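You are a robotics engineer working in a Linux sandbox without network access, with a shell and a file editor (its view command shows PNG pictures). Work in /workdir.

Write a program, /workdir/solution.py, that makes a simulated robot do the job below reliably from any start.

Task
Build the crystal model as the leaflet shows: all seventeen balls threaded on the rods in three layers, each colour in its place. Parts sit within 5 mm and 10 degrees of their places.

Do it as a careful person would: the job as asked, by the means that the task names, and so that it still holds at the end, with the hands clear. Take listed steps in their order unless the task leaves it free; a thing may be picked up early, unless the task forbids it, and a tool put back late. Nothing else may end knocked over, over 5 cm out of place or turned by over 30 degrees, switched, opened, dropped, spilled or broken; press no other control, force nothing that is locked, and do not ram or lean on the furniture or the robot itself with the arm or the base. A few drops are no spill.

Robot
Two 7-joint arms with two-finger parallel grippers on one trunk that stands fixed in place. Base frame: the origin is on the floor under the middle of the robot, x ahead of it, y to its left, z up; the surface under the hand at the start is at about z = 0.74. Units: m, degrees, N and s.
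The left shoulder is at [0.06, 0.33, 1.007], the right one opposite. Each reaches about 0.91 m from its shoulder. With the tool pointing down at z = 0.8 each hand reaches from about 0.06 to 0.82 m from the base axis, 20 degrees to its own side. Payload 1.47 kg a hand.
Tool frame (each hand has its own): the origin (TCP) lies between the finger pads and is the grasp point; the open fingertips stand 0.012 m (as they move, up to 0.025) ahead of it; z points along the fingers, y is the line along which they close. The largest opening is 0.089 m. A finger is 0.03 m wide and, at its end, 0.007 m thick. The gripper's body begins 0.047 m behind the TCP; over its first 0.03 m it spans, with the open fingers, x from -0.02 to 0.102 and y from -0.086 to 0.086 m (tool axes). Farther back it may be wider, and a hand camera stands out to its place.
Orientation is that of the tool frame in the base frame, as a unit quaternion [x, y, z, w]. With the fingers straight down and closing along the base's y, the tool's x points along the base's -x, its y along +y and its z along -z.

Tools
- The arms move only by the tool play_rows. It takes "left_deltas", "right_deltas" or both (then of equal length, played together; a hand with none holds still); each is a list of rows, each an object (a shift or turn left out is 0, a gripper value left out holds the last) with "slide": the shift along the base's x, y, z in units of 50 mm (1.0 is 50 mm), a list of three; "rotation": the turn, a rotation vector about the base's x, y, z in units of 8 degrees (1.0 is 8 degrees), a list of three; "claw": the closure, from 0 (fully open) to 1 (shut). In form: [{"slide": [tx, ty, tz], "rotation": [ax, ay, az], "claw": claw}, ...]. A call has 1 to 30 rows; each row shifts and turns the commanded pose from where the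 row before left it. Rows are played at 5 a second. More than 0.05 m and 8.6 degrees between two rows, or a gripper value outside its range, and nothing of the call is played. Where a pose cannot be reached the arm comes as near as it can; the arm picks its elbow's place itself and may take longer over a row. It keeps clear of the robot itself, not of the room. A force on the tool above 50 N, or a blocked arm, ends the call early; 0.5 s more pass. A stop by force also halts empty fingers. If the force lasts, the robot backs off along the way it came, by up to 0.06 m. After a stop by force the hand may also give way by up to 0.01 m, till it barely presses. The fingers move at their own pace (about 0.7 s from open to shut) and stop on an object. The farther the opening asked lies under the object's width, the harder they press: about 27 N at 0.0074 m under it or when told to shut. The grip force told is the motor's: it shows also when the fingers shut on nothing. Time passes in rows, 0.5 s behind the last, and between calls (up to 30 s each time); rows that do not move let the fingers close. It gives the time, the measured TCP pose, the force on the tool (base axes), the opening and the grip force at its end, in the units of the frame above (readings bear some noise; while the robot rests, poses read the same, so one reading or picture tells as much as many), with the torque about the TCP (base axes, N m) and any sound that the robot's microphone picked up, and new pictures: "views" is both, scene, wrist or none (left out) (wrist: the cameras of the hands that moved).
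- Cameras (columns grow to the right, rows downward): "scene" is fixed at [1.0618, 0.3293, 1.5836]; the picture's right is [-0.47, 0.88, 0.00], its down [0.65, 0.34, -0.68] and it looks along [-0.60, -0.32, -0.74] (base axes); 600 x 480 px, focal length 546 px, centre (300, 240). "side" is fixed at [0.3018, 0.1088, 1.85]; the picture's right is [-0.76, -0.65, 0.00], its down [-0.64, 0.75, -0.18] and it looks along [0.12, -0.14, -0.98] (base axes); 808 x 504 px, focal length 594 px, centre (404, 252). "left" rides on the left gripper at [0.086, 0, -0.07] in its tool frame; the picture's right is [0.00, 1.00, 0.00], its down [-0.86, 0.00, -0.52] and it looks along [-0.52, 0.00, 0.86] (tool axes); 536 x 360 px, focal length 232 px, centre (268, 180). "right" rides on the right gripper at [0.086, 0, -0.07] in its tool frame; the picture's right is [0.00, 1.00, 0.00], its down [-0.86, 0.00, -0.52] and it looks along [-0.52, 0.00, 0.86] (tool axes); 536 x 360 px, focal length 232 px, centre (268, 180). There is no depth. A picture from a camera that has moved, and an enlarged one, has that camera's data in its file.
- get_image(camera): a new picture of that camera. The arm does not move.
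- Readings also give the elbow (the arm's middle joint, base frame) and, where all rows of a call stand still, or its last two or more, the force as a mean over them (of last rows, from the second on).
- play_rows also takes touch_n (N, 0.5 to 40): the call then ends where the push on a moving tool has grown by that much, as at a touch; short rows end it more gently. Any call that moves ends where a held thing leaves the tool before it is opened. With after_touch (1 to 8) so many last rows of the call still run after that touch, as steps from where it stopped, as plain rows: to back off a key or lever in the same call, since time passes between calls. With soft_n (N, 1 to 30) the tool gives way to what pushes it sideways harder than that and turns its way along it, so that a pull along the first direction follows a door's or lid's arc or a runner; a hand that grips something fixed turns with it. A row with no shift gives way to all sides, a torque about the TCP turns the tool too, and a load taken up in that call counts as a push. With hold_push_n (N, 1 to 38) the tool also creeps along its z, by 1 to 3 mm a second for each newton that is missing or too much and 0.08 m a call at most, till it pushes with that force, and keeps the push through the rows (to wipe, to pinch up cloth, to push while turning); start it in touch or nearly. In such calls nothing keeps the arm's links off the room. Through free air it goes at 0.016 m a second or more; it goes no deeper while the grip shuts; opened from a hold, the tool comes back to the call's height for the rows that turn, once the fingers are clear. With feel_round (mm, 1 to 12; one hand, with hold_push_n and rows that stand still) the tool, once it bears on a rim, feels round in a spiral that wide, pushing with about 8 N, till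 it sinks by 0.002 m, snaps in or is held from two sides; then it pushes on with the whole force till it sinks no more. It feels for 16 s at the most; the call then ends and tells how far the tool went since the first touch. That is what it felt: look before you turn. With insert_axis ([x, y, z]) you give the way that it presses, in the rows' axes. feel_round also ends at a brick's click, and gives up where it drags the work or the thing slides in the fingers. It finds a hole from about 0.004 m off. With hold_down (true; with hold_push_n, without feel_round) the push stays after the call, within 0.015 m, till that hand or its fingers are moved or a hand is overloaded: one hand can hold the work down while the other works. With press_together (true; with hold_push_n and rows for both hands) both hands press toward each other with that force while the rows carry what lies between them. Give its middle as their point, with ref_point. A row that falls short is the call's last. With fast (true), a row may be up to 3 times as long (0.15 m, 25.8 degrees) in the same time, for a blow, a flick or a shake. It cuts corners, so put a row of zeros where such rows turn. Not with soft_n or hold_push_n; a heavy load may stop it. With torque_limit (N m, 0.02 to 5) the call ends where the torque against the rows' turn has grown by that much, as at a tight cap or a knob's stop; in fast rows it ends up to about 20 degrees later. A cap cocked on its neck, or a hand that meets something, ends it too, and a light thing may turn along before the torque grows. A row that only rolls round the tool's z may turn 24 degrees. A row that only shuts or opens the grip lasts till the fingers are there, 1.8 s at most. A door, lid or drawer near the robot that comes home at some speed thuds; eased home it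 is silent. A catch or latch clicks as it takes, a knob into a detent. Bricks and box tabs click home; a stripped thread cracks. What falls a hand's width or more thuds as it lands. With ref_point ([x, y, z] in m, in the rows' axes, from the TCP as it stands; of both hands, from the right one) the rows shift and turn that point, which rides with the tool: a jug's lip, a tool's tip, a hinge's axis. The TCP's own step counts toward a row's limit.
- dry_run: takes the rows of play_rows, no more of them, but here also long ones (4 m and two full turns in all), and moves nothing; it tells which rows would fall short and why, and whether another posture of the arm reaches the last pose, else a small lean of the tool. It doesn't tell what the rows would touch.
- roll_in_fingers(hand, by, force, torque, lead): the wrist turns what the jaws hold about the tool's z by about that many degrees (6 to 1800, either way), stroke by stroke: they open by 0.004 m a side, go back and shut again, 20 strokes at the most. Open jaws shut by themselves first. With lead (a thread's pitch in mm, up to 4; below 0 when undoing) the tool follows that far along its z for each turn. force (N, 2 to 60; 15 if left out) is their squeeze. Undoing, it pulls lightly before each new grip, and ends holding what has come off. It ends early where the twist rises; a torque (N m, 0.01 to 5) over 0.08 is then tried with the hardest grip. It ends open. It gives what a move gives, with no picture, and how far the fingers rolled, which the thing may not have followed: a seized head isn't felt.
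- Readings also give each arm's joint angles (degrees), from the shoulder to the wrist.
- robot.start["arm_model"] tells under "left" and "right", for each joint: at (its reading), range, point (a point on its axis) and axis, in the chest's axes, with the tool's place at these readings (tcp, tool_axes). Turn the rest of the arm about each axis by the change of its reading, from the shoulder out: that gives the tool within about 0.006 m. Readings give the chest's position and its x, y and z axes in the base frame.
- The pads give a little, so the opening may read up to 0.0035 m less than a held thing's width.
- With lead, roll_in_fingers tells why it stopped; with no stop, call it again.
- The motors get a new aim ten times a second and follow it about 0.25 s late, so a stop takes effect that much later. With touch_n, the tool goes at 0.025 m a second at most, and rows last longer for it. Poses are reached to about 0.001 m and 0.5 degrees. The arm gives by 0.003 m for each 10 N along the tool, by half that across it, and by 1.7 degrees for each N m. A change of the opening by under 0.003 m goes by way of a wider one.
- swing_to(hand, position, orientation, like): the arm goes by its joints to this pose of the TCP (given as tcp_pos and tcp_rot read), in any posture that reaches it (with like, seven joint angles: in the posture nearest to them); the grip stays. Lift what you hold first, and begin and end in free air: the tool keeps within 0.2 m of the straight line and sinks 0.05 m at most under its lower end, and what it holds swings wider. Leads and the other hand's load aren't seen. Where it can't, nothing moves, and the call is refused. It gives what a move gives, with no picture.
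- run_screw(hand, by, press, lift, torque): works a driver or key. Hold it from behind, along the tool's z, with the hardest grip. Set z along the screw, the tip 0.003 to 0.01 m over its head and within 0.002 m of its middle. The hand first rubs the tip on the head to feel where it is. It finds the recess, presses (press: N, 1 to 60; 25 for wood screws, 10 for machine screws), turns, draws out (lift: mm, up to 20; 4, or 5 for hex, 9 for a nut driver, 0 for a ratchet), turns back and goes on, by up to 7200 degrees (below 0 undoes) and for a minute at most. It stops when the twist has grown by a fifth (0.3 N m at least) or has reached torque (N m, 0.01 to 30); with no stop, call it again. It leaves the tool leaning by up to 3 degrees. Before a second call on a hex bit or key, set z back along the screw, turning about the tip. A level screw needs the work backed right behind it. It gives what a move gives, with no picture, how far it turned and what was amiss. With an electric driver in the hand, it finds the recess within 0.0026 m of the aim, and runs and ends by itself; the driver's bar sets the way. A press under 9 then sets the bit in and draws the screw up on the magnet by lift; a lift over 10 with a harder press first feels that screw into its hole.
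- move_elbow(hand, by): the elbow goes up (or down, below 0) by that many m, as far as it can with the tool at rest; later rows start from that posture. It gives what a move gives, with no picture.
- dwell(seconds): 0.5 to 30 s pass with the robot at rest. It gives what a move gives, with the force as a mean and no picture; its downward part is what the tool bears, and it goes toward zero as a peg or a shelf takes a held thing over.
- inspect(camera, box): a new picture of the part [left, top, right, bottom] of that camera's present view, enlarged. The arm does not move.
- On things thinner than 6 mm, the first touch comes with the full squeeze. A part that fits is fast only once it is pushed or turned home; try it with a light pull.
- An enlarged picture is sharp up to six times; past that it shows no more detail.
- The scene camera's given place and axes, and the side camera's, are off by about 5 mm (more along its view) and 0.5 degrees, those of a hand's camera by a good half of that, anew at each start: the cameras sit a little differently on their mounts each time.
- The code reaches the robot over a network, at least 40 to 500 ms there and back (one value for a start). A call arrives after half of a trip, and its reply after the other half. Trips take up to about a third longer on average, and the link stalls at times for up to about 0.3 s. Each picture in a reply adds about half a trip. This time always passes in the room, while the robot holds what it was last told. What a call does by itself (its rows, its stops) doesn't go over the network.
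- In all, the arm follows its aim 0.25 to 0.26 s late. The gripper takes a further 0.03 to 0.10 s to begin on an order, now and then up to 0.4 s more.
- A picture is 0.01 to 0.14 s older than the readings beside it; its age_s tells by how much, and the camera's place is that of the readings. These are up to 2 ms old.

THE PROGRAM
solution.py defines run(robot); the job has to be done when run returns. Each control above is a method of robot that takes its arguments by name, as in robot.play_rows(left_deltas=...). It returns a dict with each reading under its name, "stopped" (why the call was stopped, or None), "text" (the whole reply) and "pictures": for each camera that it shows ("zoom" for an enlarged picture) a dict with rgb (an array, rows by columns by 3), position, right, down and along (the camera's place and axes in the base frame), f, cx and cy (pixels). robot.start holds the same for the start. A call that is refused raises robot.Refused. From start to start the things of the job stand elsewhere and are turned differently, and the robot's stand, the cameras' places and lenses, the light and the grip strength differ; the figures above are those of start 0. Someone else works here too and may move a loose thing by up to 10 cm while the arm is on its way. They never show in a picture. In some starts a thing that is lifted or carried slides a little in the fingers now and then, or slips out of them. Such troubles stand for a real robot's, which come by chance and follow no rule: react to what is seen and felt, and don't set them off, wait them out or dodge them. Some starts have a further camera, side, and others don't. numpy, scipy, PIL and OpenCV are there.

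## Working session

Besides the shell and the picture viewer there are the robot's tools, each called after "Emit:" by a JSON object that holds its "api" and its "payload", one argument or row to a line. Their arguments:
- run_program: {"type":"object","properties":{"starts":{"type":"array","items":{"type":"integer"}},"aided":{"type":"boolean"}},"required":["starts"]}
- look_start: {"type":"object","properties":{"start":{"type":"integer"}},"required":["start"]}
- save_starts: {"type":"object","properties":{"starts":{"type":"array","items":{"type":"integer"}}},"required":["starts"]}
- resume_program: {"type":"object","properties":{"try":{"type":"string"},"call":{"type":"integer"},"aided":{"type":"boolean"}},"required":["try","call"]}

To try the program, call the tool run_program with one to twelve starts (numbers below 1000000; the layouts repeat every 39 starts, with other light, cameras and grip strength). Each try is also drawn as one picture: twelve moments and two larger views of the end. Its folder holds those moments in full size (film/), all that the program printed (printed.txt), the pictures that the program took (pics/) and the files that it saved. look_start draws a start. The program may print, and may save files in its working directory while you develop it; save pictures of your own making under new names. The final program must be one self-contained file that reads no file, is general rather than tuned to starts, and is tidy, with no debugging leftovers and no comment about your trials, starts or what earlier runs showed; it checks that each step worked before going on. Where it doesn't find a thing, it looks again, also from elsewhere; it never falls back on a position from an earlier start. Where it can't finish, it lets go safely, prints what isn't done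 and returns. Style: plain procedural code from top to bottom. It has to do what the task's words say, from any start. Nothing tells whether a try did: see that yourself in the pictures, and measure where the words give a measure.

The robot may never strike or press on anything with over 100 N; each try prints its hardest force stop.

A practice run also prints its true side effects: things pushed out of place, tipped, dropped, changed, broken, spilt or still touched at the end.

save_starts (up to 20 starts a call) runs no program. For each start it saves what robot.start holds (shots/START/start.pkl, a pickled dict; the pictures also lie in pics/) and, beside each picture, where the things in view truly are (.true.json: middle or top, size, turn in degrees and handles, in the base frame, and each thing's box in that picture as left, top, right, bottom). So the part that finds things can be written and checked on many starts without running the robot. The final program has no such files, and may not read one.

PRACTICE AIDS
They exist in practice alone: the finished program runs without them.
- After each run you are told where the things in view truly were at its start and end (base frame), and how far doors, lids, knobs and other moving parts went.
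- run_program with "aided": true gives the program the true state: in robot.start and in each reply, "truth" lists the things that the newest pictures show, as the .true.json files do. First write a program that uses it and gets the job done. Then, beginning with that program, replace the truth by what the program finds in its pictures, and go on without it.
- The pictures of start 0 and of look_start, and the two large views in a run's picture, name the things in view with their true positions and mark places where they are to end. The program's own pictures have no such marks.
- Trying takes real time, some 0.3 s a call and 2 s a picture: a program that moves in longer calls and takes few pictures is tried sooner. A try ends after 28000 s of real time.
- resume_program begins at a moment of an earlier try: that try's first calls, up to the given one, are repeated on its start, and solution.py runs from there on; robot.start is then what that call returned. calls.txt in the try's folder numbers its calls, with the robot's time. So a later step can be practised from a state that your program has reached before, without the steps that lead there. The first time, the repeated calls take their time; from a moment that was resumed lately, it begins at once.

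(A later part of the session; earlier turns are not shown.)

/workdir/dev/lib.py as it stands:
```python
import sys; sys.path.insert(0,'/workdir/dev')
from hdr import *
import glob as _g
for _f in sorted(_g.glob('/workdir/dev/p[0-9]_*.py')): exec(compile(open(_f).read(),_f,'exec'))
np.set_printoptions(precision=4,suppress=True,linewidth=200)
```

Emit:
{"api": "run_program", "payload": {
  "starts": [799931,330333,951838,462078,886244,949425,837145,681264,40963,598939,322157,833253]
}}

```text
start 799931: the program ran to its end; ended at 482 s after 369 calls; force stops 0; side effects: none; picture: runs/016_start799931/film.png
truly, at the start (base frame, m): blue ball middle [0.718, 0.098, 0.759], turned 82.0 degrees; blue ball middle [0.611, 0.374, 0.759], turned 81.0 degrees; blue ball middle [0.662, -0.201, 0.767], turned 93.0 degrees; blue ball middle [0.733, 0.198, 0.76], turned 142.0 degrees; blue ball middle [0.579, 0.196, 0.768], turned -127.0 degrees; blue ball middle [0.334, -0.21, 0.759], turned -20.0 degrees; blue ball middle [0.722, -0.074, 0.76], turned 71.0 degrees; orange ball middle [0.558, -0.43, 0.759], turned 72.0 degrees; orange ball middle [0.512, 0.272, 0.767], turned 171.0 degrees; orange ball middle [0.794, 0.271, 0.759], turned 45.0 degrees; blue ball middle [0.364, -0.271, 0.759], turned 74.0 degrees; blue ball middle [0.541, -0.159, 0.767], turned 38.0 degrees; blue ball middle [0.332, -0.376, 0.759], turned -129.0 degrees; blue ball middle [0.418, 0.15, 0.759], turned -44.0 degrees; blue ball middle [0.409, 0.291, 0.759], turned -119.0 degrees; blue ball middle [0.43, 0.078, 0.759], turned -54.0 degrees
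truly, at the end (base frame, m): blue ball middle [0.616, -0.05, 0.783], turned 47.0 degrees; blue ball middle [0.58, -0.071, 0.846], turned 5.0 degrees; blue ball middle [0.58, 0.011, 0.783], turned 83.0 degrees; blue ball middle [0.544, -0.009, 0.846], turned 99.0 degrees; blue ball middle [0.616, -0.01, 0.846], turned -104.0 degrees; blue ball middle [0.58, -0.071, 0.783], turned 84.0 degrees; blue ball middle [0.58, -0.03, 0.783], turned 78.0 degrees; orange ball middle [0.592, -0.01, 0.815], turned 72.0 degrees; orange ball middle [0.592, -0.051, 0.815], turned 125.0 degrees; orange ball middle [0.556, -0.03, 0.815], turned 16.0 degrees; blue ball middle [0.545, -0.009, 0.783], turned 139.0 degrees; blue ball middle [0.616, -0.009, 0.783], turned 34.0 degrees; blue ball middle [0.616, -0.051, 0.846], turned 35.0 degrees; blue ball middle [0.58, 0.011, 0.846], turned -160.0 degrees; blue ball middle [0.58, -0.03, 0.846], turned -72.0 degrees; white ball middle [0.544, -0.051, 0.846], turned 166.0 degrees
cameras ['scene', 'right', 'left', 'side']
All 17 balls were seen in their places.
{'=== step': 19, 'threaded True': 17, 'threaded False': 2, 'put down': 2, 'look False': 0, 'SEARCH': 0, 'left the tool': 0, 'STOP': 2, 'FAILED': 2, 'seated False': 0, 'DROPPED': 0} t 481.5

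start 330333: the program ran to its end; ended at 622 s after 440 calls; force stops 0; side effects: none; picture: runs/016_start330333/film.png
truly, at the start (base frame, m): blue ball middle [0.517, -0.383, 0.767], turned 148.0 degrees; blue ball middle [0.431, -0.111, 0.759], turned -160.0 degrees; blue ball middle [0.641, -0.269, 0.768], turned 25.0 degrees; blue ball middle [0.734, -0.087, 0.76], turned -21.0 degrees; blue ball middle [0.463, 0.124, 0.767], turned -112.0 degrees; blue ball middle [0.687, -0.353, 0.767], turned -55.0 degrees; blue ball middle [0.531, 0.127, 0.767], turned 112.0 degrees; orange ball middle [0.409, -0.38, 0.759], turned 81.0 degrees; orange ball middle [0.729, 0.22, 0.759], turned 107.0 degrees; orange ball middle [0.657, 0.296, 0.759], turned 163.0 degrees; blue ball middle [0.739, -0.237, 0.76], turned -91.0 degrees; blue ball middle [0.611, -0.369, 0.767], turned 52.0 degrees; blue ball middle [0.395, -0.279, 0.759], turned -116.0 degrees; blue ball middle [0.378, 0.214, 0.759], turned 122.0 degrees; blue ball middle [0.435, -0.007, 0.759], turned 83.0 degrees; blue ball middle [0.69, 0.047, 0.767], turned -151.0 degrees
truly, at the end (base frame, m): blue ball middle [0.58, -0.039, 0.846], turned 127.0 degrees; blue ball middle [0.615, -0.06, 0.783], turned -158.0 degrees; blue ball middle [0.58, -0.039, 0.783], turned -9.0 degrees; blue ball middle [0.58, -0.08, 0.783], turned -40.0 degrees; blue ball middle [0.616, -0.059, 0.846], turned -89.0 degrees; blue ball middle [0.616, -0.1, 0.846], turned -79.0 degrees; blue ball middle [0.58, -0.08, 0.846], turned 115.0 degrees; orange ball middle [0.592, -0.059, 0.815], turned 76.0 degrees; orange ball middle [0.556, -0.08, 0.815], turned 49.0 degrees; orange ball middle [0.592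, -0.1, 0.815], turned -19.0 degrees; blue ball middle [0.544, -0.059, 0.846], turned -135.0 degrees; blue ball middle [0.545, -0.1, 0.783], turned 6.0 degrees; blue ball middle [0.544, -0.059, 0.783], turned -52.0 degrees; blue ball middle [0.58, -0.121, 0.846], turned 115.0 degrees; blue ball middle [0.58, -0.121, 0.783], turned 135.0 degrees; blue ball middle [0.616, -0.1, 0.783], turned -167.0 degrees
cameras ['scene', 'right', 'left', 'side']
All 17 balls were seen in their places.
{'=== step': 22, 'threaded True': 17, 'threaded False': 3, 'put down': 4, 'look False': 0, 'SEARCH': 0, 'left the tool': 2, 'STOP': 7, 'FAILED': 4, 'seated False': 1, 'DROPPED': 2} t 621.7

start 951838: the program ran to its end; ended at 646 s after 425 calls; force stops 0; side effects: none; picture: runs/016_start951838/film.png
truly, at the start (base frame, m): blue ball middle [0.792, -0.004, 0.76], turned 104.0 degrees; blue ball middle [0.81, 0.219, 0.76], turned -150.0 degrees; blue ball middle [0.467, -0.013, 0.759], turned -55.0 degrees; blue ball middle [0.422, 0.181, 0.759], turned -79.0 degrees; blue ball middle [0.541, 0.129, 0.767], turned -165.0 degrees; blue ball middle [0.584, -0.245, 0.767], turned 113.0 degrees; blue ball middle [0.703, 0.341, 0.759], turned -33.0 degrees; orange ball middle [0.386, -0.292, 0.759], turned 47.0 degrees; orange ball middle [0.683, 0.187, 0.767], turned 88.0 degrees; orange ball middle [0.444, 0.249, 0.759], turned -83.0 degrees; blue ball middle [0.68, -0.17, 0.767], turned 77.0 degrees; blue ball middle [0.468, -0.11, 0.759], turned 160.0 degrees; blue ball middle [0.721, -0.334, 0.767], turned -61.0 degrees; blue ball middle [0.579, 0.261, 0.767], turned -51.0 degrees; blue ball middle [0.469, 0.076, 0.759], turned 22.0 degrees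; blue ball middle [0.63, 0.105, 0.767], turned -90.0 degrees
truly, at the end (base frame, m): blue ball middle [0.594, -0.009, 0.846], turned 175.0 degrees; blue ball middle [0.666, -0.009, 0.846], turned -122.0 degrees; blue ball middle [0.666, -0.05, 0.783], turned -124.0 degrees; blue ball middle [0.595, -0.051, 0.783], turned -42.0 degrees; blue ball middle [0.63, -0.03, 0.846], turned -150.0 degrees; blue ball middle [0.63, -0.03, 0.783], turned 171.0 degrees; blue ball middle [0.63, 0.011, 0.846], turned -99.0 degrees; orange ball middle [0.606, -0.03, 0.815], turned 39.0 degrees; orange ball middle [0.642, -0.009, 0.815], turned 102.0 degrees; orange ball middle [0.642, -0.05, 0.815], turned -148.0 degrees; blue ball middle [0.63, -0.071, 0.846], turned 97.0 degrees; blue ball middle [0.594, -0.009, 0.783], turned -146.0 degrees; blue ball middle [0.63, 0.011, 0.783], turned -78.0 degrees; blue ball middle [0.666, -0.05, 0.846], turned 155.0 degrees; blue ball middle [0.63, -0.071, 0.783], turned 102.0 degrees; blue ball middle [0.665, -0.009, 0.783], turned -93.0 degrees
cameras ['scene', 'right', 'left', 'side']
All 17 balls were seen in their places.
{'=== step': 23, 'threaded True': 17, 'threaded False': 2, 'put down': 2, 'look False': 1, 'SEARCH': 0, 'left the tool': 3, 'STOP': 5, 'FAILED': 2, 'seated False': 2, 'DROPPED': 3} t 645.5

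start 462078: the program ran to its end; ended at 487 s after 392 calls; force stops 0; side effects: none; picture: runs/016_start462078/film.png
truly, at the start (base frame, m): blue ball middle [0.431, 0.014, 0.759], turned -18.0 degrees; blue ball middle [0.391, 0.142, 0.759], turned -108.0 degrees; blue ball middle [0.755, -0.279, 0.76], turned -135.0 degrees; blue ball middle [0.751, 0.249, 0.759], turned 177.0 degrees; blue ball middle [0.507, 0.224, 0.767], turned -134.0 degrees; blue ball middle [0.41, -0.429, 0.759], turned 3.0 degrees; blue ball middle [0.729, -0.058, 0.76], turned 137.0 degrees; orange ball middle [0.727, -0.398, 0.759], turned 179.0 degrees; orange ball middle [0.576, 0.097, 0.767], turned 4.0 degrees; orange ball middle [0.718, 0.102, 0.759], turned 173.0 degrees; blue ball middle [0.477, -0.32, 0.767], turned -15.0 degrees; blue ball middle [0.526, -0.459, 0.759], turned -131.0 degrees; blue ball middle [0.65, -0.405, 0.767], turned -16.0 degrees; blue ball middle [0.721, 0.18, 0.759], turned -121.0 degrees; blue ball middle [0.512, -0.248, 0.767], turned -177.0 degrees; blue ball middle [0.698, 0.027, 0.767], turned 134.0 degrees
truly, at the end (base frame, m): blue ball middle [0.616, -0.1, 0.783], turned 2.0 degrees; blue ball middle [0.58, -0.039, 0.846], turned -147.0 degrees; blue ball middle [0.58, -0.039, 0.783], turned 141.0 degrees; blue ball middle [0.58, -0.121, 0.846], turned 159.0 degrees; blue ball middle [0.616, -0.059, 0.846], turned 157.0 degrees; blue ball middle [0.545, -0.101, 0.783], turned 19.0 degrees; blue ball middle [0.545, -0.059, 0.847], turned 79.0 degrees; orange ball middle [0.592, -0.1, 0.815], turned -176.0 degrees; orange ball middle [0.592, -0.059, 0.815], turned 46.0 degrees; orange ball middle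 [0.556, -0.08, 0.815], turned -148.0 degrees; blue ball middle [0.58, -0.121, 0.783], turned 101.0 degrees; blue ball middle [0.58, -0.08, 0.846], turned -133.0 degrees; blue ball middle [0.545, -0.059, 0.783], turned 55.0 degrees; blue ball middle [0.616, -0.1, 0.846], turned -151.0 degrees; blue ball middle [0.58, -0.08, 0.783], turned -155.0 degrees; blue ball middle [0.616, -0.059, 0.783], turned 124.0 degrees
cameras ['scene', 'right', 'left', 'side']
All 17 balls were seen in their places.
{'=== step': 18, 'threaded True': 17, 'threaded False': 1, 'put down': 1, 'look False': 0, 'SEARCH': 0, 'left the tool': 0, 'STOP': 7, 'FAILED': 1, 'seated False': 0, 'DROPPED': 0} t 487.0

start 886244: the program ran to its end; ended at 634 s after 408 calls; force stops 0; side effects: none; picture: runs/016_start886244/film.png
truly, at the start (base frame, m): blue ball middle [0.54, -0.115, 0.767], turned -113.0 degrees; blue ball middle [0.526, 0.442, 0.759], turned -86.0 degrees; blue ball middle [0.61, -0.269, 0.767], turned -155.0 degrees; blue ball middle [0.566, 0.252, 0.767], turned -147.0 degrees; blue ball middle [0.468, 0.179, 0.767], turned -163.0 degrees; blue ball middle [0.385, -0.252, 0.759], turned -164.0 degrees; blue ball middle [0.693, 0.142, 0.767], turned 21.0 degrees; orange ball middle [0.634, -0.111, 0.767], turned -61.0 degrees; orange ball middle [0.831, 0.273, 0.76], turned -10.0 degrees; orange ball middle [0.325, 0.174, 0.759], turned -96.0 degrees; blue ball middle [0.683, -0.178, 0.767], turned 67.0 degrees; blue ball middle [0.398, -0.125, 0.76], turned -47.0 degrees; blue ball middle [0.606, -0.188, 0.767], turned 104.0 degrees; blue ball middle [0.697, 0.237, 0.767], turned -170.0 degrees; blue ball middle [0.421, -0.006, 0.759], turned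 1.0 degrees; blue ball middle [0.314, 0.267, 0.759], turned -82.0 degrees
truly, at the end (base frame, m): blue ball middle [0.615, 0.041, 0.783], turned -100.0 degrees; blue ball middle [0.58, 0.061, 0.846], turned 159.0 degrees; blue ball middle [0.58, -0.021, 0.846], turned -15.0 degrees; blue ball middle [0.58, 0.02, 0.846], turned -145.0 degrees; blue ball middle [0.58, -0.021, 0.783], turned -173.0 degrees; blue ball middle [0.544, 0.0, 0.783], turned -167.0 degrees; blue ball middle [0.58, 0.02, 0.783], turned -7.0 degrees; orange ball middle [0.592, 0.041, 0.815], turned -58.0 degrees; orange ball middle [0.556, 0.02, 0.815], turned -47.0 degrees; orange ball middle [0.592, 0.0, 0.815], turned -103.0 degrees; blue ball middle [0.58, 0.061, 0.783], turned 21.0 degrees; blue ball middle [0.544, 0.041, 0.847], turned -36.0 degrees; blue ball middle [0.545, 0.041, 0.783], turned 102.0 degrees; blue ball middle [0.616, 0.041, 0.846], turned -80.0 degrees; blue ball middle [0.615, 0.0, 0.783], turned 10.0 degrees; blue ball middle [0.616, 0.0, 0.846], turned -36.0 degrees
cameras ['scene', 'right', 'left', 'side']
All 17 balls were seen in their places.
{'=== step': 21, 'threaded True': 17, 'threaded False': 2, 'put down': 2, 'look False': 1, 'SEARCH': 1, 'left the tool': 0, 'STOP': 3, 'FAILED': 2, 'seated False': 0, 'DROPPED': 0} t 633.9

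start 949425: the program ran to its end; ended at 552 s after 389 calls; force stops 0; side effects: none; picture: runs/016_start949425/film.png
truly, at the start (base frame, m): blue ball middle [0.447, -0.328, 0.759], turned -70.0 degrees; blue ball middle [0.812, 0.196, 0.76], turned -127.0 degrees; blue ball middle [0.708, -0.205, 0.767], turned -124.0 degrees; blue ball middle [0.393, 0.233, 0.759], turned 35.0 degrees; blue ball middle [0.742, 0.335, 0.759], turned 120.0 degrees; blue ball middle [0.47, -0.06, 0.759], turned -140.0 degrees; blue ball middle [0.613, 0.267, 0.767], turned -90.0 degrees; orange ball middle [0.391, -0.241, 0.759], turned -123.0 degrees; orange ball middle [0.595, 0.106, 0.767], turned -102.0 degrees; orange ball middle [0.674, 0.171, 0.767], turned 57.0 degrees; blue ball middle [0.73, -0.3, 0.767], turned -70.0 degrees; blue ball middle [0.436, -0.139, 0.759], turned -111.0 degrees; blue ball middle [0.792, -0.027, 0.759], turned -84.0 degrees; blue ball middle [0.775, 0.24, 0.759], turned -174.0 degrees; blue ball middle [0.437, 0.065, 0.759], turned 87.0 degrees; blue ball middle [0.459, 0.276, 0.759], turned -96.0 degrees
truly, at the end (base frame, m): blue ball middle [0.595, -0.009, 0.783], turned -15.0 degrees; blue ball middle [0.666, -0.009, 0.846], turned 125.0 degrees; blue ball middle [0.63, -0.03, 0.783], turned -97.0 degrees; blue ball middle [0.595, -0.051, 0.783], turned 47.0 degrees; blue ball middle [0.63, -0.071, 0.846], turned 72.0 degrees; blue ball middle [0.666, -0.009, 0.783], turned -123.0 degrees; blue ball middle [0.666, -0.05, 0.846], turned -36.0 degrees; orange ball middle [0.606, -0.03, 0.815], turned -117.0 degrees; orange ball middle [0.642, -0.009, 0.815], turned -117.0 degrees; orange ball middle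 [0.642, -0.05, 0.815], turned -98.0 degrees; blue ball middle [0.63, 0.011, 0.783], turned -135.0 degrees; blue ball middle [0.63, -0.071, 0.783], turned -11.0 degrees; blue ball middle [0.595, -0.009, 0.846], turned -154.0 degrees; blue ball middle [0.63, 0.011, 0.846], turned -170.0 degrees; blue ball middle [0.666, -0.05, 0.783], turned 82.0 degrees; blue ball middle [0.63, -0.03, 0.846], turned -163.0 degrees
cameras ['scene', 'right', 'left', 'side']
All 17 balls were seen in their places.
{'=== step': 20, 'threaded True': 17, 'threaded False': 1, 'put down': 1, 'look False': 2, 'SEARCH': 0, 'left the tool': 0, 'STOP': 3, 'FAILED': 1, 'seated False': 0, 'DROPPED': 0} t 552.4

start 837145: the program ran to its end; ended at 518 s after 331 calls; force stops 0; side effects: none; picture: runs/016_start837145/film.png
truly, at the start (base frame, m): blue ball middle [0.418, 0.123, 0.759], turned 111.0 degrees; blue ball middle [0.377, -0.017, 0.759], turned 76.0 degrees; blue ball middle [0.72, -0.131, 0.759], turned 79.0 degrees; blue ball middle [0.61, 0.202, 0.767], turned 16.0 degrees; blue ball middle [0.416, 0.206, 0.759], turned 121.0 degrees; blue ball middle [0.666, -0.293, 0.767], turned 28.0 degrees; blue ball middle [0.753, 0.048, 0.76], turned 89.0 degrees; orange ball middle [0.543, -0.242, 0.767], turned -79.0 degrees; orange ball middle [0.693, 0.177, 0.767], turned -171.0 degrees; orange ball middle [0.759, 0.285, 0.759], turned 60.0 degrees; blue ball middle [0.406, -0.144, 0.759], turned -19.0 degrees; blue ball middle [0.298, -0.273, 0.76], turned 88.0 degrees; blue ball middle [0.515, -0.134, 0.767], turned -26.0 degrees; blue ball middle [0.438, 0.402, 0.759], turned 105.0 degrees; blue ball middle [0.414, -0.032, 0.759], turned 91.0 degrees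; blue ball middle [0.681, 0.292, 0.767], turned -91.0 degrees
truly, at the end (base frame, m): blue ball middle [0.58, -0.021, 0.783], turned 82.0 degrees; blue ball middle [0.545, 0.04, 0.783], turned 132.0 degrees; blue ball middle [0.616, 0.041, 0.783], turned 107.0 degrees; blue ball middle [0.616, 0.0, 0.783], turned 25.0 degrees; blue ball middle [0.58, -0.021, 0.846], turned 120.0 degrees; blue ball middle [0.58, 0.02, 0.783], turned 123.0 degrees; orange ball middle [0.556, 0.02, 0.815], turned -58.0 degrees; orange ball middle [0.592, 0.04, 0.815], turned -172.0 degrees; orange ball middle [0.592, 0.0, 0.815], turned 59.0 degrees; blue ball middle [0.616, 0.04, 0.846], turned 7.0 degrees; blue ball middle [0.544, 0.041, 0.846], turned 106.0 degrees; blue ball middle [0.58, 0.02, 0.847], turned -25.0 degrees; blue ball middle [0.58, 0.061, 0.846], turned 42.0 degrees; blue ball middle [0.58, 0.061, 0.783], turned 11.0 degrees; blue ball middle [0.616, 0.0, 0.846], turned -54.0 degrees; white ball middle [0.544, -0.001, 0.846], turned 167.0 degrees
cameras ['scene', 'right', 'left', 'side']
All 17 balls were seen in their places.
{'=== step': 18, 'threaded True': 17, 'threaded False': 0, 'put down': 0, 'look False': 1, 'SEARCH': 0, 'left the tool': 0, 'STOP': 0, 'FAILED': 0, 'seated False': 0, 'DROPPED': 0} t 517.8

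start 681264: the program ran to its end; ended at 539 s after 343 calls; force stops 0; side effects: none; picture: runs/016_start681264/film.png
truly, at the start (base frame, m): blue ball middle [0.631, -0.193, 0.767], turned -73.0 degrees; blue ball middle [0.55, 0.114, 0.767], turned 116.0 degrees; blue ball middle [0.336, -0.174, 0.759], turned -171.0 degrees; blue ball middle [0.726, 0.226, 0.759], turned -133.0 degrees; blue ball middle [0.417, 0.077, 0.759], turned 30.0 degrees; blue ball middle [0.685, -0.269, 0.767], turned -153.0 degrees; blue ball middle [0.387, 0.209, 0.759], turned 68.0 degrees; orange ball middle [0.509, -0.276, 0.767], turned -90.0 degrees; orange ball middle [0.329, 0.242, 0.759], turned -129.0 degrees; orange ball middle [0.511, 0.225, 0.767], turned 176.0 degrees; blue ball middle [0.331, -0.096, 0.759], turned -143.0 degrees; blue ball middle [0.751, -0.172, 0.76], turned -93.0 degrees; blue ball middle [0.395, -0.257, 0.759], turned 53.0 degrees; blue ball middle [0.51, 0.364, 0.759], turned -107.0 degrees; blue ball middle [0.628, 0.102, 0.767], turned 129.0 degrees; blue ball middle [0.693, -0.005, 0.767], turned -65.0 degrees
truly, at the end (base frame, m): blue ball middle [0.58, 0.011, 0.783], turned -143.0 degrees; blue ball middle [0.616, -0.05, 0.783], turned 78.0 degrees; blue ball middle [0.545, -0.05, 0.783], turned -148.0 degrees; blue ball middle [0.616, -0.05, 0.846], turned -121.0 degrees; blue ball middle [0.58, -0.03, 0.846], turned 24.0 degrees; blue ball middle [0.58, -0.071, 0.783], turned -55.0 degrees; blue ball middle [0.58, 0.011, 0.846], turned -8.0 degrees; orange ball middle [0.592, -0.009, 0.815], turned -94.0 degrees; orange ball middle [0.592, -0.05, 0.815], turned -160.0 degrees; orange ball middle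 [0.556, -0.03, 0.815], turned 167.0 degrees; blue ball middle [0.616, -0.009, 0.846], turned -169.0 degrees; blue ball middle [0.58, -0.03, 0.783], turned -50.0 degrees; blue ball middle [0.545, -0.009, 0.783], turned 124.0 degrees; blue ball middle [0.58, -0.071, 0.846], turned -178.0 degrees; blue ball middle [0.616, -0.009, 0.783], turned 125.0 degrees; blue ball middle [0.545, -0.009, 0.846], turned -52.0 degrees
cameras ['scene', 'right', 'left', 'side']
All 17 balls were seen in their places.
{'=== step': 19, 'threaded True': 17, 'threaded False': 0, 'put down': 0, 'look False': 2, 'SEARCH': 0, 'left the tool': 0, 'STOP': 0, 'FAILED': 0, 'seated False': 0, 'DROPPED': 0} t 538.4

start 40963: the program ran to its end; ended at 481 s after 354 calls; force stops 0; side effects: none; picture: runs/016_start40963/film.png
truly, at the start (base frame, m): blue ball middle [0.48, -0.464, 0.759], turned 173.0 degrees; blue ball middle [0.358, 0.17, 0.759], turned -93.0 degrees; blue ball middle [0.398, -0.192, 0.759], turned -43.0 degrees; blue ball middle [0.63, 0.128, 0.767], turned -7.0 degrees; blue ball middle [0.684, 0.318, 0.759], turned -124.0 degrees; blue ball middle [0.424, -0.32, 0.759], turned 157.0 degrees; blue ball middle [0.585, 0.326, 0.759], turned -25.0 degrees; orange ball middle [0.717, -0.268, 0.76], turned 157.0 degrees; orange ball middle [0.747, -0.06, 0.76], turned -84.0 degrees; orange ball middle [0.427, 0.023, 0.759], turned 112.0 degrees; blue ball middle [0.51, -0.192, 0.767], turned -96.0 degrees; blue ball middle [0.389, -0.05, 0.759], turned 132.0 degrees; blue ball middle [0.695, -0.132, 0.767], turned -70.0 degrees; blue ball middle [0.618, 0.189, 0.767], turned -66.0 degrees; blue ball middle [0.72, 0.189, 0.759], turned -39.0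 degrees; blue ball middle [0.538, 0.089, 0.767], turned -72.0 degrees
truly, at the end (base frame, m): blue ball middle [0.58, -0.121, 0.846], turned -107.0 degrees; blue ball middle [0.58, -0.121, 0.783], turned 33.0 degrees; blue ball middle [0.58, -0.039, 0.783], turned -1.0 degrees; blue ball middle [0.544, -0.059, 0.846], turned 170.0 degrees; blue ball middle [0.545, -0.059, 0.783], turned -133.0 degrees; blue ball middle [0.616, -0.059, 0.846], turned -96.0 degrees; orange ball middle [0.556, -0.08, 0.815], turned 102.0 degrees; orange ball middle [0.592, -0.1, 0.815], turned -98.0 degrees; orange ball middle [0.592, -0.059, 0.815], turned 98.0 degrees; blue ball middle [0.616, -0.059, 0.783], turned -23.0 degrees; blue ball middle [0.58, -0.08, 0.846], turned -166.0 degrees; blue ball middle [0.58, -0.08, 0.783], turned -77.0 degrees; blue ball middle [0.616, -0.1, 0.846], turned -86.0 degrees; blue ball middle [0.58, -0.039, 0.846], turned -29.0 degrees; blue ball middle [0.616, -0.1, 0.783], turned -88.0 degrees; white ball middle [0.545, -0.101, 0.846], turned 48.0 degrees
cameras ['scene', 'right', 'left', 'side']
All 17 balls were seen in their places.
{'=== step': 19, 'threaded True': 17, 'threaded False': 1, 'put down': 1, 'look False': 0, 'SEARCH': 0, 'left the tool': 1, 'STOP': 2, 'FAILED': 1, 'seated False': 0, 'DROPPED': 1} t 481.0

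start 598939: the program ran to its end; ended at 620 s after 387 calls; force stops 0; side effects: none; picture: runs/016_start598939/film.png
truly, at the start (base frame, m): blue ball middle [0.593, -0.328, 0.767], turned 66.0 degrees; blue ball middle [0.544, 0.339, 0.76], turned 14.0 degrees; blue ball middle [0.776, -0.298, 0.759], turned -166.0 degrees; blue ball middle [0.587, 0.218, 0.767], turned -114.0 degrees; blue ball middle [0.447, 0.244, 0.759], turned -146.0 degrees; blue ball middle [0.748, -0.07, 0.767], turned 159.0 degrees; blue ball middle [0.732, 0.096, 0.767], turned 100.0 degrees; orange ball middle [0.451, -0.197, 0.759], turned -90.0 degrees; orange ball middle [0.732, 0.478, 0.76], turned 141.0 degrees; orange ball middle [0.742, 0.212, 0.767], turned 106.0 degrees; blue ball middle [0.525, -0.338, 0.767], turned 19.0 degrees; blue ball middle [0.481, 0.004, 0.759], turned 73.0 degrees; blue ball middle [0.772, -0.223, 0.76], turned 159.0 degrees; blue ball middle [0.776, 0.272, 0.759], turned 4.0 degrees; blue ball middle [0.469, 0.162, 0.759], turned 48.0 degrees; blue ball middle [0.63, 0.105, 0.767], turned -90.0 degrees
truly, at the end (base frame, m): blue ball middle [0.595, -0.009, 0.783], turned 82.0 degrees; blue ball middle [0.595, -0.009, 0.846], turned 173.0 degrees; blue ball middle [0.666, -0.009, 0.846], turned -160.0 degrees; blue ball middle [0.63, 0.011, 0.846], turned -140.0 degrees; blue ball middle [0.666, -0.05, 0.846], turned -114.0 degrees; blue ball middle [0.63, -0.03, 0.783], turned 116.0 degrees; blue ball middle [0.666, -0.05, 0.783], turned 80.0 degrees; orange ball middle [0.606, -0.03, 0.815], turned -100.0 degrees; orange ball middle [0.642, -0.05, 0.815], turned -143.0 degrees; orange ball middle [0.642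, -0.009, 0.815], turned 84.0 degrees; blue ball middle [0.63, -0.03, 0.846], turned 13.0 degrees; blue ball middle [0.63, 0.011, 0.783], turned 81.0 degrees; blue ball middle [0.63, -0.071, 0.783], turned 166.0 degrees; blue ball middle [0.63, -0.071, 0.846], turned 10.0 degrees; blue ball middle [0.666, -0.009, 0.783], turned -100.0 degrees; white ball middle [0.595, -0.051, 0.846], turned -133.0 degrees
cameras ['scene', 'right', 'left', 'side']
All 17 balls were seen in their places.
{'=== step': 19, 'threaded True': 17, 'threaded False': 2, 'put down': 2, 'look False': 0, 'SEARCH': 0, 'left the tool': 0, 'STOP': 11, 'FAILED': 2, 'seated False': 0, 'DROPPED': 0} t 619.4

start 322157: the program ran to its end; ended at 417 s after 326 calls; force stops 0; side effects: none; picture: runs/016_start322157/film.png
truly, at the start (base frame, m): blue ball middle [0.426, -0.021, 0.759], turned -171.0 degrees; blue ball middle [0.442, 0.221, 0.759], turned -50.0 degrees; blue ball middle [0.747, -0.088, 0.767], turned -152.0 degrees; blue ball middle [0.739, 0.007, 0.767], turned -166.0 degrees; blue ball middle [0.467, 0.141, 0.759], turned -101.0 degrees; blue ball middle [0.641, -0.261, 0.767], turned -49.0 degrees; blue ball middle [0.735, 0.083, 0.767], turned 88.0 degrees; orange ball middle [0.443, -0.194, 0.759], turned -54.0 degrees; orange ball middle [0.561, 0.292, 0.767], turned 124.0 degrees; orange ball middle [0.667, 0.16, 0.767], turned 85.0 degrees; blue ball middle [0.44, -0.29, 0.759], turned 110.0 degrees; blue ball middle [0.471, 0.052, 0.759], turned 177.0 degrees; blue ball middle [0.716, -0.336, 0.767], turned -75.0 degrees; blue ball middle [0.837, 0.229, 0.759], turned -96.0 degrees; blue ball middle [0.559, 0.204, 0.767], turned 31.0 degrees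; blue ball middle [0.749, -0.157, 0.767], turned -6.0 degrees
truly, at the end (base frame, m): blue ball middle [0.595, -0.009, 0.783], turned -139.0 degrees; blue ball middle [0.666, -0.05, 0.846], turned -19.0 degrees; blue ball middle [0.63, -0.03, 0.783], turned -156.0 degrees; blue ball middle [0.594, -0.009, 0.846], turned -164.0 degrees; blue ball middle [0.594, -0.05, 0.783], turned -80.0 degrees; blue ball middle [0.63, 0.011, 0.783], turned -51.0 degrees; blue ball middle [0.666, -0.009, 0.783], turned 88.0 degrees; orange ball middle [0.606, -0.03, 0.815], turned -58.0 degrees; orange ball middle [0.642, -0.05, 0.815], turned 63.0 degrees; orange ball middle [0.642, -0.009, 0.815], turned 82.0 degrees; blue ball middle [0.63, -0.03, 0.846], turned 119.0 degrees; blue ball middle [0.63, -0.071, 0.783], turned -107.0 degrees; blue ball middle [0.666, -0.009, 0.846], turned -102.0 degrees; blue ball middle [0.63, -0.071, 0.846], turned -119.0 degrees; blue ball middle [0.63, 0.011, 0.846], turned 23.0 degrees; blue ball middle [0.666, -0.05, 0.783], turned -12.0 degrees
cameras ['scene', 'right', 'left', 'side']
All 17 balls were seen in their places.
{'=== step': 17, 'threaded True': 17, 'threaded False': 0, 'put down': 0, 'look False': 0, 'SEARCH': 1, 'left the tool': 0, 'STOP': 0, 'FAILED': 0, 'seated False': 0, 'DROPPED': 0} t 417.1

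start 833253: the program ran to its end; ended at 756 s after 519 calls; force stops 0; side effects: none; picture: runs/016_start833253/film.png
truly, at the start (base frame, m): blue ball middle [0.414, -0.282, 0.759], turned 44.0 degrees; blue ball middle [0.694, 0.041, 0.767], turned -56.0 degrees; blue ball middle [0.555, 0.143, 0.767], turned -105.0 degrees; blue ball middle [0.717, 0.209, 0.759], turned -97.0 degrees; blue ball middle [0.337, 0.173, 0.759], turned 94.0 degrees; blue ball middle [0.496, -0.364, 0.759], turned 143.0 degrees; blue ball middle [0.424, 0.096, 0.759], turned 26.0 degrees; orange ball middle [0.412, -0.116, 0.759], turned -2.0 degrees; orange ball middle [0.382, 0.308, 0.76], turned 95.0 degrees; orange ball middle [0.343, 0.325, 0.759], turned 58.0 degrees; blue ball middle [0.679, -0.273, 0.767], turned 146.0 degrees; blue ball middle [0.347, -0.123, 0.759], turned -128.0 degrees; blue ball middle [0.522, -0.268, 0.767], turned 4.0 degrees; blue ball middle [0.571, 0.376, 0.759], turned -83.0 degrees; blue ball middle [0.739, 0.13, 0.76], turned 95.0 degrees; blue ball middle [0.427, -0.051, 0.759], turned 82.0 degrees
truly, at the end (base frame, m): blue ball middle [0.616, 0.0, 0.846], turned 64.0 degrees; blue ball middle [0.545, 0.041, 0.846], turned -115.0 degrees; blue ball middle [0.58, 0.02, 0.783], turned -98.0 degrees; blue ball middle [0.616, 0.0, 0.783], turned -110.0 degrees; blue ball middle [0.544, 0.0, 0.783], turned 122.0 degrees; blue ball middle [0.58, 0.061, 0.846], turned 103.0 degrees; blue ball middle [0.58, 0.061, 0.783], turned -8.0 degrees; orange ball middle [0.556, 0.02, 0.815], turned 14.0 degrees; orange ball middle [0.592, 0.041, 0.815], turned 13.0 degrees; orange ball middle [0.592, -0.001, 0.815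], turned 64.0 degrees; blue ball middle [0.616, 0.041, 0.846], turned 160.0 degrees; blue ball middle [0.58, 0.02, 0.846], turned -124.0 degrees; blue ball middle [0.58, -0.021, 0.783], turned -155.0 degrees; blue ball middle [0.58, -0.021, 0.846], turned 135.0 degrees; blue ball middle [0.616, 0.04, 0.783], turned 98.0 degrees; white ball middle [0.675, -0.048, 0.768], turned -87.0 degrees
cameras ['scene', 'right', 'left', 'side']
All 17 balls were seen in their places.
{'=== step': 28, 'threaded True': 16, 'threaded False': 4, 'put down': 8, 'look False': 1, 'SEARCH': 0, 'left the tool': 4, 'STOP': 15, 'FAILED': 6, 'seated False': 1, 'DROPPED': 4} t 756.4
```

```bash
cd /workdir/runs/016_start833253 && ls && ls pics | tail -12 && tail -60 $(find . -name log.txt) | cut -c1-260
```

```text
calls.txt
film
film.png
log.txt
pics
printed.txt
rec.pkl
solution.py
553_left.json
553_left.png
554_zoom.json
554_zoom.png
560_zoom.json
560_zoom.png
565_scene.json
565_scene.png
566_left.json
566_left.png
567_zoom.json
567_zoom.png
 651.4 p130   plan left ([0.5433, 0.2602, 0.8276, 0.0, 0.0, 182.0], (0.26)) best 0.26
 653.4 p130   went left  at [0.5442, 0.2596, 0.8268] q [39.0, 18.0, -31.0, 122.0, 13.0, 43.0, 1.0]
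 653.4 p132   look True ('blue', [0.548, 0.2604, 0.7683], [-0.0, 0.0, 1.0], 1.0)
 653.4 p132   plan left ([0.548, 0.2604, 0.8278, 0.0, 0.0, 182.0], (-0.12)) best -0.12
 658.2 p132     fingers 0.028 at [0.5484, 0.2606, 0.7773] F [0.6, 0.0, 0.4]
 660.7 p133   in hand ('blue', [-1.5, 0.1, 10.2], [0.0, 0.06, -1.0]) was [-0.0, 0.0, 9.5] w 0.0389
 660.7 p133   plan left ([0.58, -0.019, 0.9144, -2.0, -3.0, 236.0], (0.29)) best 0.29
 665.1 p133   went left  at [0.579, -0.0175, 0.9161] q [58.0, 34.0, -32.0, 85.0, 20.0, 63.0, 78.0]
 665.1 p134   in hand ('blue', [-1.5, 0.1, 10.3], [0.0, 0.05, -1.0]) was [-1.5, 0.1, 10.2] w 0.0389
 670.9 p134     fingers 0.05 at [0.5803, -0.0187, 0.8926] F [1.0, -1.8, 0.1]
 673.3 p134 threaded True [0.3, -0.1, -0.1] [-0.6, 0.2, 0.3]
 673.3 p135 seated True
 673.3 p135 === step 15 blue [-0.036, 0.02] known 6
 673.3 p135 choose ('blue', [0.6716, 0.0487, 0.7683], [-0.61, -0.01, 0.79], (0.8)) left 22.05
 673.3 p135 choose None None inf
 673.3 p135   plan left ([0.6716, 0.0487, 0.8338, 0.0, 0.0, 165.0], (22.05)) best 22.05
 677.2 p135   went left  at [0.6698, 0.0487, 0.8334] q [36.0, 50.0, -18.0, 68.0, 15.0, 64.0, 2.0]
 677.2 p137   look True ('blue', [0.6713, 0.0489, 0.7683], [-0.64, -0.01, 0.77], (0.83))
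 677.2 p137   plan left ([0.6713, 0.0489, 0.8338, 0.0, 0.0, 165.0], (21.56)) best 21.56
 682.2 p137     fingers 0.028 at [0.6712, 0.0485, 0.7858] F [-1.2, 0.7, 3.0]
 684.6 p138   in hand ('blue', [0.9, 0.1, 19.5], None) was [-0.0, 0.0, 15.5] w 0.0395
 684.6 p138 put down
 684.6 p138   plan left ([0.5548, 0.2621, 0.8338, -5.0, 39.0, 172.0], (0.08)) best 0.08
 689.1 p138   went left  at [0.5543, 0.2607, 0.8363] q [15.0, 50.0, -18.0, 68.0, 17.0, 104.0, -12.0]
 694.2 p138     STOP left stopped in row 9 (left hand): TOUCH at [0.5559, 0.2618, 0.7833, -5.0, 39.0, 172.0] aim [0.5548, 0.2621, 0.7798, -5.0, 39.0, 172.0] F [0.8, 0.5, 0.3] w 0.0395
 694.2 p138     fingers 0.05 at [0.5559, 0.2618, 0.7833] F [0.8, 0.5, 0.3]
 696.6 p138 === step 15 blue [-0.036, 0.02] known 6
 696.6 p138 choose ('blue', [0.5443, 0.2598, 0.7677], [-0.0, 0.0, 1.0], 1.0) left 0.28
 696.6 p138   plan left ([0.5443, 0.2598, 0.8302, 0.0, 0.0, 172.0], (0.28)) best 0.28
 699.1 p138   went left  at [0.5451, 0.2593, 0.8296] q [30.0, 16.0, -22.0, 122.0, 9.0, 43.0, -6.0]
 699.1 p140   look True ('blue', [0.5444, 0.2625, 0.7683], [0.0, 0.0, 1.0], 1.0)
 699.1 p140   plan left ([0.5444, 0.2625, 0.8278, 0.0, 0.0, 172.0], (-0.18)) best -0.18
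 707.0 p140     fingers 0.028 at [0.5447, 0.2618, 0.7779] F [-0.3, -0.2, -0.6]
 709.4 p141   in hand ('blue', [-1.3, 0.1, 10.2], [0.0, -0.01, -1.0]) was [-0.0, 0.0, 9.5] w 0.0396
 709.4 p141   plan left ([0.545, 0.0399, 0.9144, 0.0, -1.0, 119.0], (0.16)) best 0.16
 713.2 p141   went left  at [0.5447, 0.0385, 0.9133] q [39.0, 21.0, -9.0, 99.0, 3.0, 60.0, -32.0]
 713.2 p142   in hand ('blue', [-1.3, 0.1, 10.2], [0.0, -0.02, -1.0]) was [-1.3, 0.1, 10.2] w 0.0396
 720.2 p142     STOP left stopped in row 7 (left hand): TOUCH at [0.5457, 0.0388, 0.8984, 0.0, -1.0, 119.0] aim [0.5449, 0.0399, 0.8933, 0.0, -1.0, 119.0] F [-0.1, -0.4, -1.0] w 0.0396
 721.5 p143   in hand ('blue', [-1.3, 0.1, 10.1], [0.1, -0.02, -0.99]) was [-1.3, 0.1, 10.2] w 0.0396
 727.0 p143     fingers 0.05 at [0.5441, 0.0406, 0.8925] F [2.2, 0.3, -1.0]
 729.4 p143 threaded True [0.3, -0.0, -0.1] [-0.7, 0.2, 0.3]
 729.4 p144 seated True
 729.4 p144 === step 16 white [-0.036, -0.02] known 5
 729.4 p144 choose ('white', [0.7191, -0.0494, 0.7603], [0.0, 0.0, 1.0], (0.89)) left 0.71
 729.4 p144   plan left ([0.7182, -0.0494, 0.8235, 0.0, -24.0, 180.0], (0.71)) best 0.71
 733.1 p144   went left  at [0.7185, -0.0503, 0.8226] q [45.0, 57.0, -20.0, 66.0, 4.0, 39.0, 34.0]
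 733.1 p146   look True ('white', [0.7189, -0.0496, 0.7603], [-0.0, -0.0, 1.0], (0.89))
 733.1 p146   plan left ([0.718, -0.0496, 0.8235, 0.0, -24.0, 180.0], (0.14)) best 0.14
 739.0 p146     fingers 0.028 at [0.7177, -0.0498, 0.7732] F [0.9, 0.2, -0.6]
 741.4 p147   in hand ('white', [-4.8, 0.0, 13.1], [0.41, -0.0, -0.91]) was [-4.6, 0.0, 12.5] w 0.0397
 741.4 p147   plan left ([0.5432, -0.0001, 0.9181, 3.0, -24.0, 186.0], (0.07)) best 0.07
 744.1 p147     STOP left stopped in row 8 (left hand): the held thing left the tool; the commanded pose is now the measured one at [0.6513, -0.0309, 0.9174, 0.0, -24.0, 182.0] aim [0.5432, -0.0001, 0.9181, 3.0, -24.0, 186.0] F [-0.5, 0.4, 0.7] w 0.0282
 744.1 p147   went left FAILED at [0.6513, -0.0309, 0.9174] q [55.0, 36.0, -26.0, 87.0, 1.0, 40.0, 37.0]
 744.1 p147 threaded False [0.3, -0.0, -0.1] [-0.7, 0.2, 0.3]
 744.1 p147 DROPPED left [0.6513, -0.0309, 0.9174, 0.0, -24.0, 182.0]
 751.2 p148   noted 1 known {'blue': 0, 'orange': 0, 'white': 5}
 751.2 p149   noted 1 known {'blue': 0, 'orange': 0, 'white': 5}
 751.2 p150 seated True
 751.2 p150   plan left ([0.3899, 0.3993, 0.94, 0.0, -0.0, 192.0], (0.17)) best 0.17
 756.4 p150   went left  at [0.3925, 0.4005, 0.9399] q [36.0, -33.0, -43.0, 144.0, -24.0, 64.0, 21.0]
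```

View /workdir/runs/016_start833253/film.png

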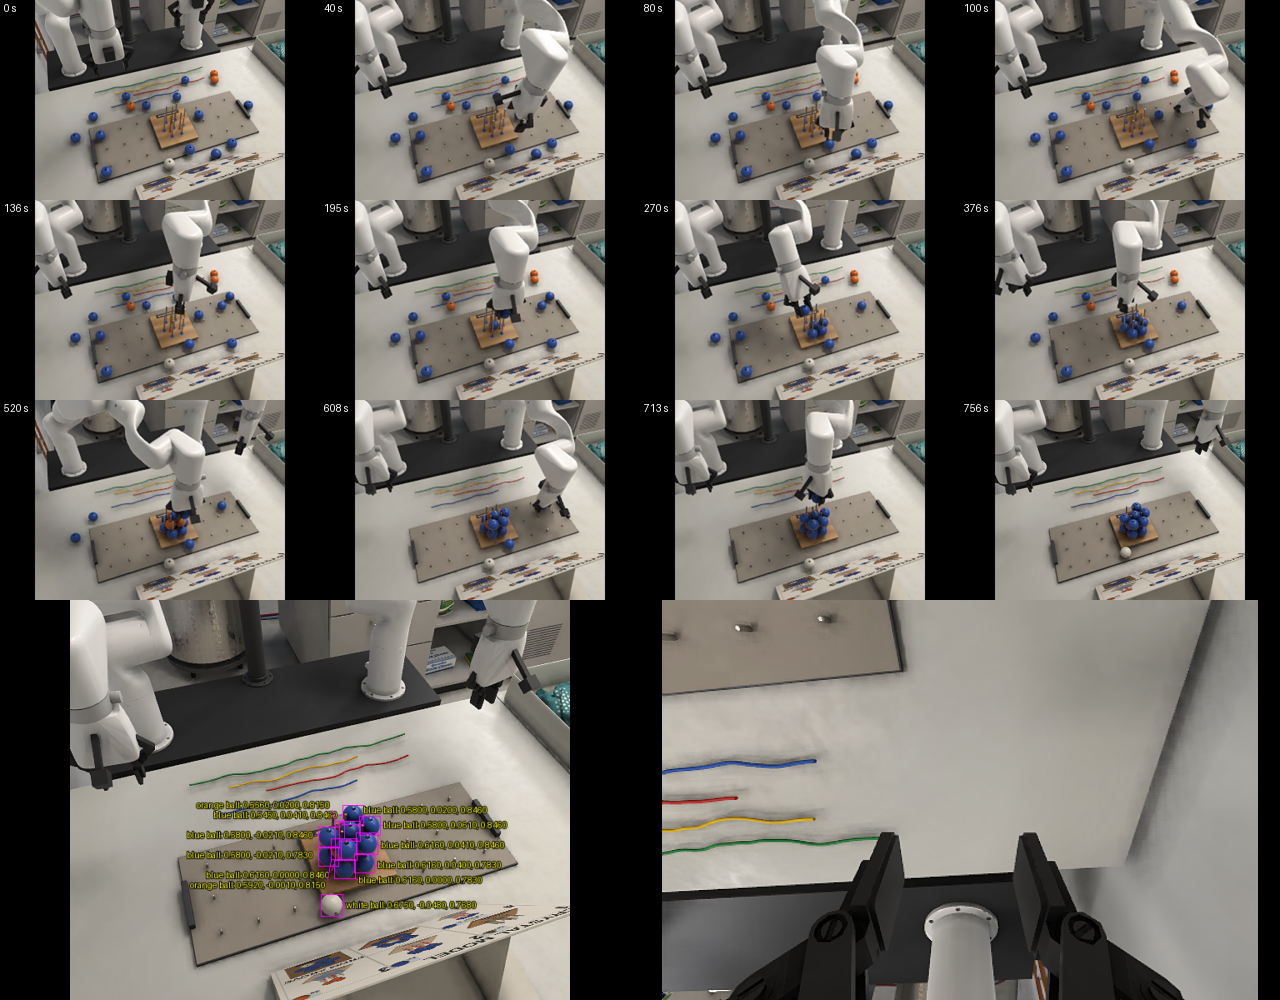

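```bash
cd /workdir && cat dev/calib.py | head -40; cat dev/mont.py; cat dev/ed.py; cat dev/hdr.py; tail -8 runs/016_start833253/calls.txt | cut -c1-200; ls runs | wc -l; du -sh runs; df -h . | tail -1
```

```text
exec(open('/workdir/dev/lib.py').read())
import re,os
def logof(run):
    f=f'/workdir/runs/{run}/log.txt'
    return open(f if os.path.exists(f) else f'/workdir/runs/{run}/printed.txt').read()
def pics(run): return [f for f in sorted(glob.glob(f'/workdir/runs/{run}/pics/*.png'),key=lambda f:int(os.path.basename(f).split('_')[0])) if not os.path.basename(f).startswith('000')]
def sightings(run):
    hand=None; S=[]; P=pics(run); k=0
    for l in logof(run).splitlines():
        m=re.search(r'(?:went|go) (left|right)',l)
        if m: hand=m[1]
        m=re.search(r'  base \[(.*?)\]',l)
        if m:
            cam=camera(loadpic(P[k])); k+=1
            fr=np.array(eval(m[1])); fr,_=match_base(cam,fr,0.015,0.07); d=fit_dots(cam,fr)
            S.append((hand,{k:v for k,v in cam.items() if k!='rgb'},d,fr))
    return S
if __name__=='__main__':
    D={r:sightings(r) for r in sys.argv[1:]}; pickle.dump(D,open('/workdir/tmp/sight.pkl','wb'))
import sys,cv2,numpy as np
def mont(files,cols,out,scale=1.0,labels=None):
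    ims=[cv2.imread(f) if isinstance(f,str) else f for f in files]
    ims=[cv2.resize(i,None,fx=scale,fy=scale,interpolation=cv2.INTER_AREA if scale<1 else cv2.INTER_CUBIC) for i in ims]
    h=max(i.shape[0] for i in ims);w=max(i.shape[1] for i in ims)
    rows=(len(ims)+cols-1)//cols
    M=np.zeros((rows*h,cols*w,3),np.uint8)
    for k,i in enumerate(ims):
        M[k//cols*h:k//cols*h+i.shape[0],k%cols*w:k%cols*w+i.shape[1]]=i
        if labels: cv2.putText(M,str(labels[k]),(k%cols*w+4,k//cols*h+16),0,0.55,(0,255,0),1,cv2.LINE_AA)
    cv2.imwrite(out,M)
if __name__=='__main__':
    import os
    f=sys.argv[4:]
    mont(f,int(sys.argv[2]),sys.argv[1],float(sys.argv[3]),[os.path.basename(x)[:-4] for x in f])
def sub(p,a,b,new):
    s=open(p).read(); i=s.index(a); j=s.index(b,i) if b else len(s); open(p,'w').write(s[:i]+new+s[j:])
def rep(p,a,b):
    s=open(p).read(); assert s.count(a)==1,(p,a,s.count(a)); open(p,'w').write(s.replace(a,b))
P0,P1,P2,P3,P4,P5=['/workdir/dev/'+n for n in ('p0_head.py','p1_vision.py','p2_kit.py','p3_arm.py','p4_look.py','p5_task.py')]
TR='/workdir/dev/trace.py'; FK='/workdir/dev/fake.py'
import cv2, numpy as np, json, glob, pickle, sys, time
from scipy.optimize import least_squares
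from scipy.spatial.transform import Rotation
sys.path.insert(0,'/workdir/dev')
from mont import mont
from truth import truth
RADIUS=0.02; MOUTH=0.005
def loadpic(f):
    p={k:(np.array(v) if isinstance(v,list) else v) for k,v in json.load(open(f[:-4]+'.json')).items()}
    p['rgb']=cv2.imread(f)[...,::-1].copy(); return p
def start(s): return pickle.load(open(f'/workdir/shots/{s}/start.pkl','rb'))
BORE_EDGES=((0.0046,0.01946,0.12),(0.003,0.0179,0.2))
512 741.6 s inspect
513 744.1 s play_rows
514 745.6 s play_rows
515 751.2 s dwell
516 751.5 s get_image
517 752.2 s get_image
518 752.8 s inspect
519 756.4 s play_rows
80
2.4G	runs
/dev/vda        252G  4.0G   78G   5% /
```

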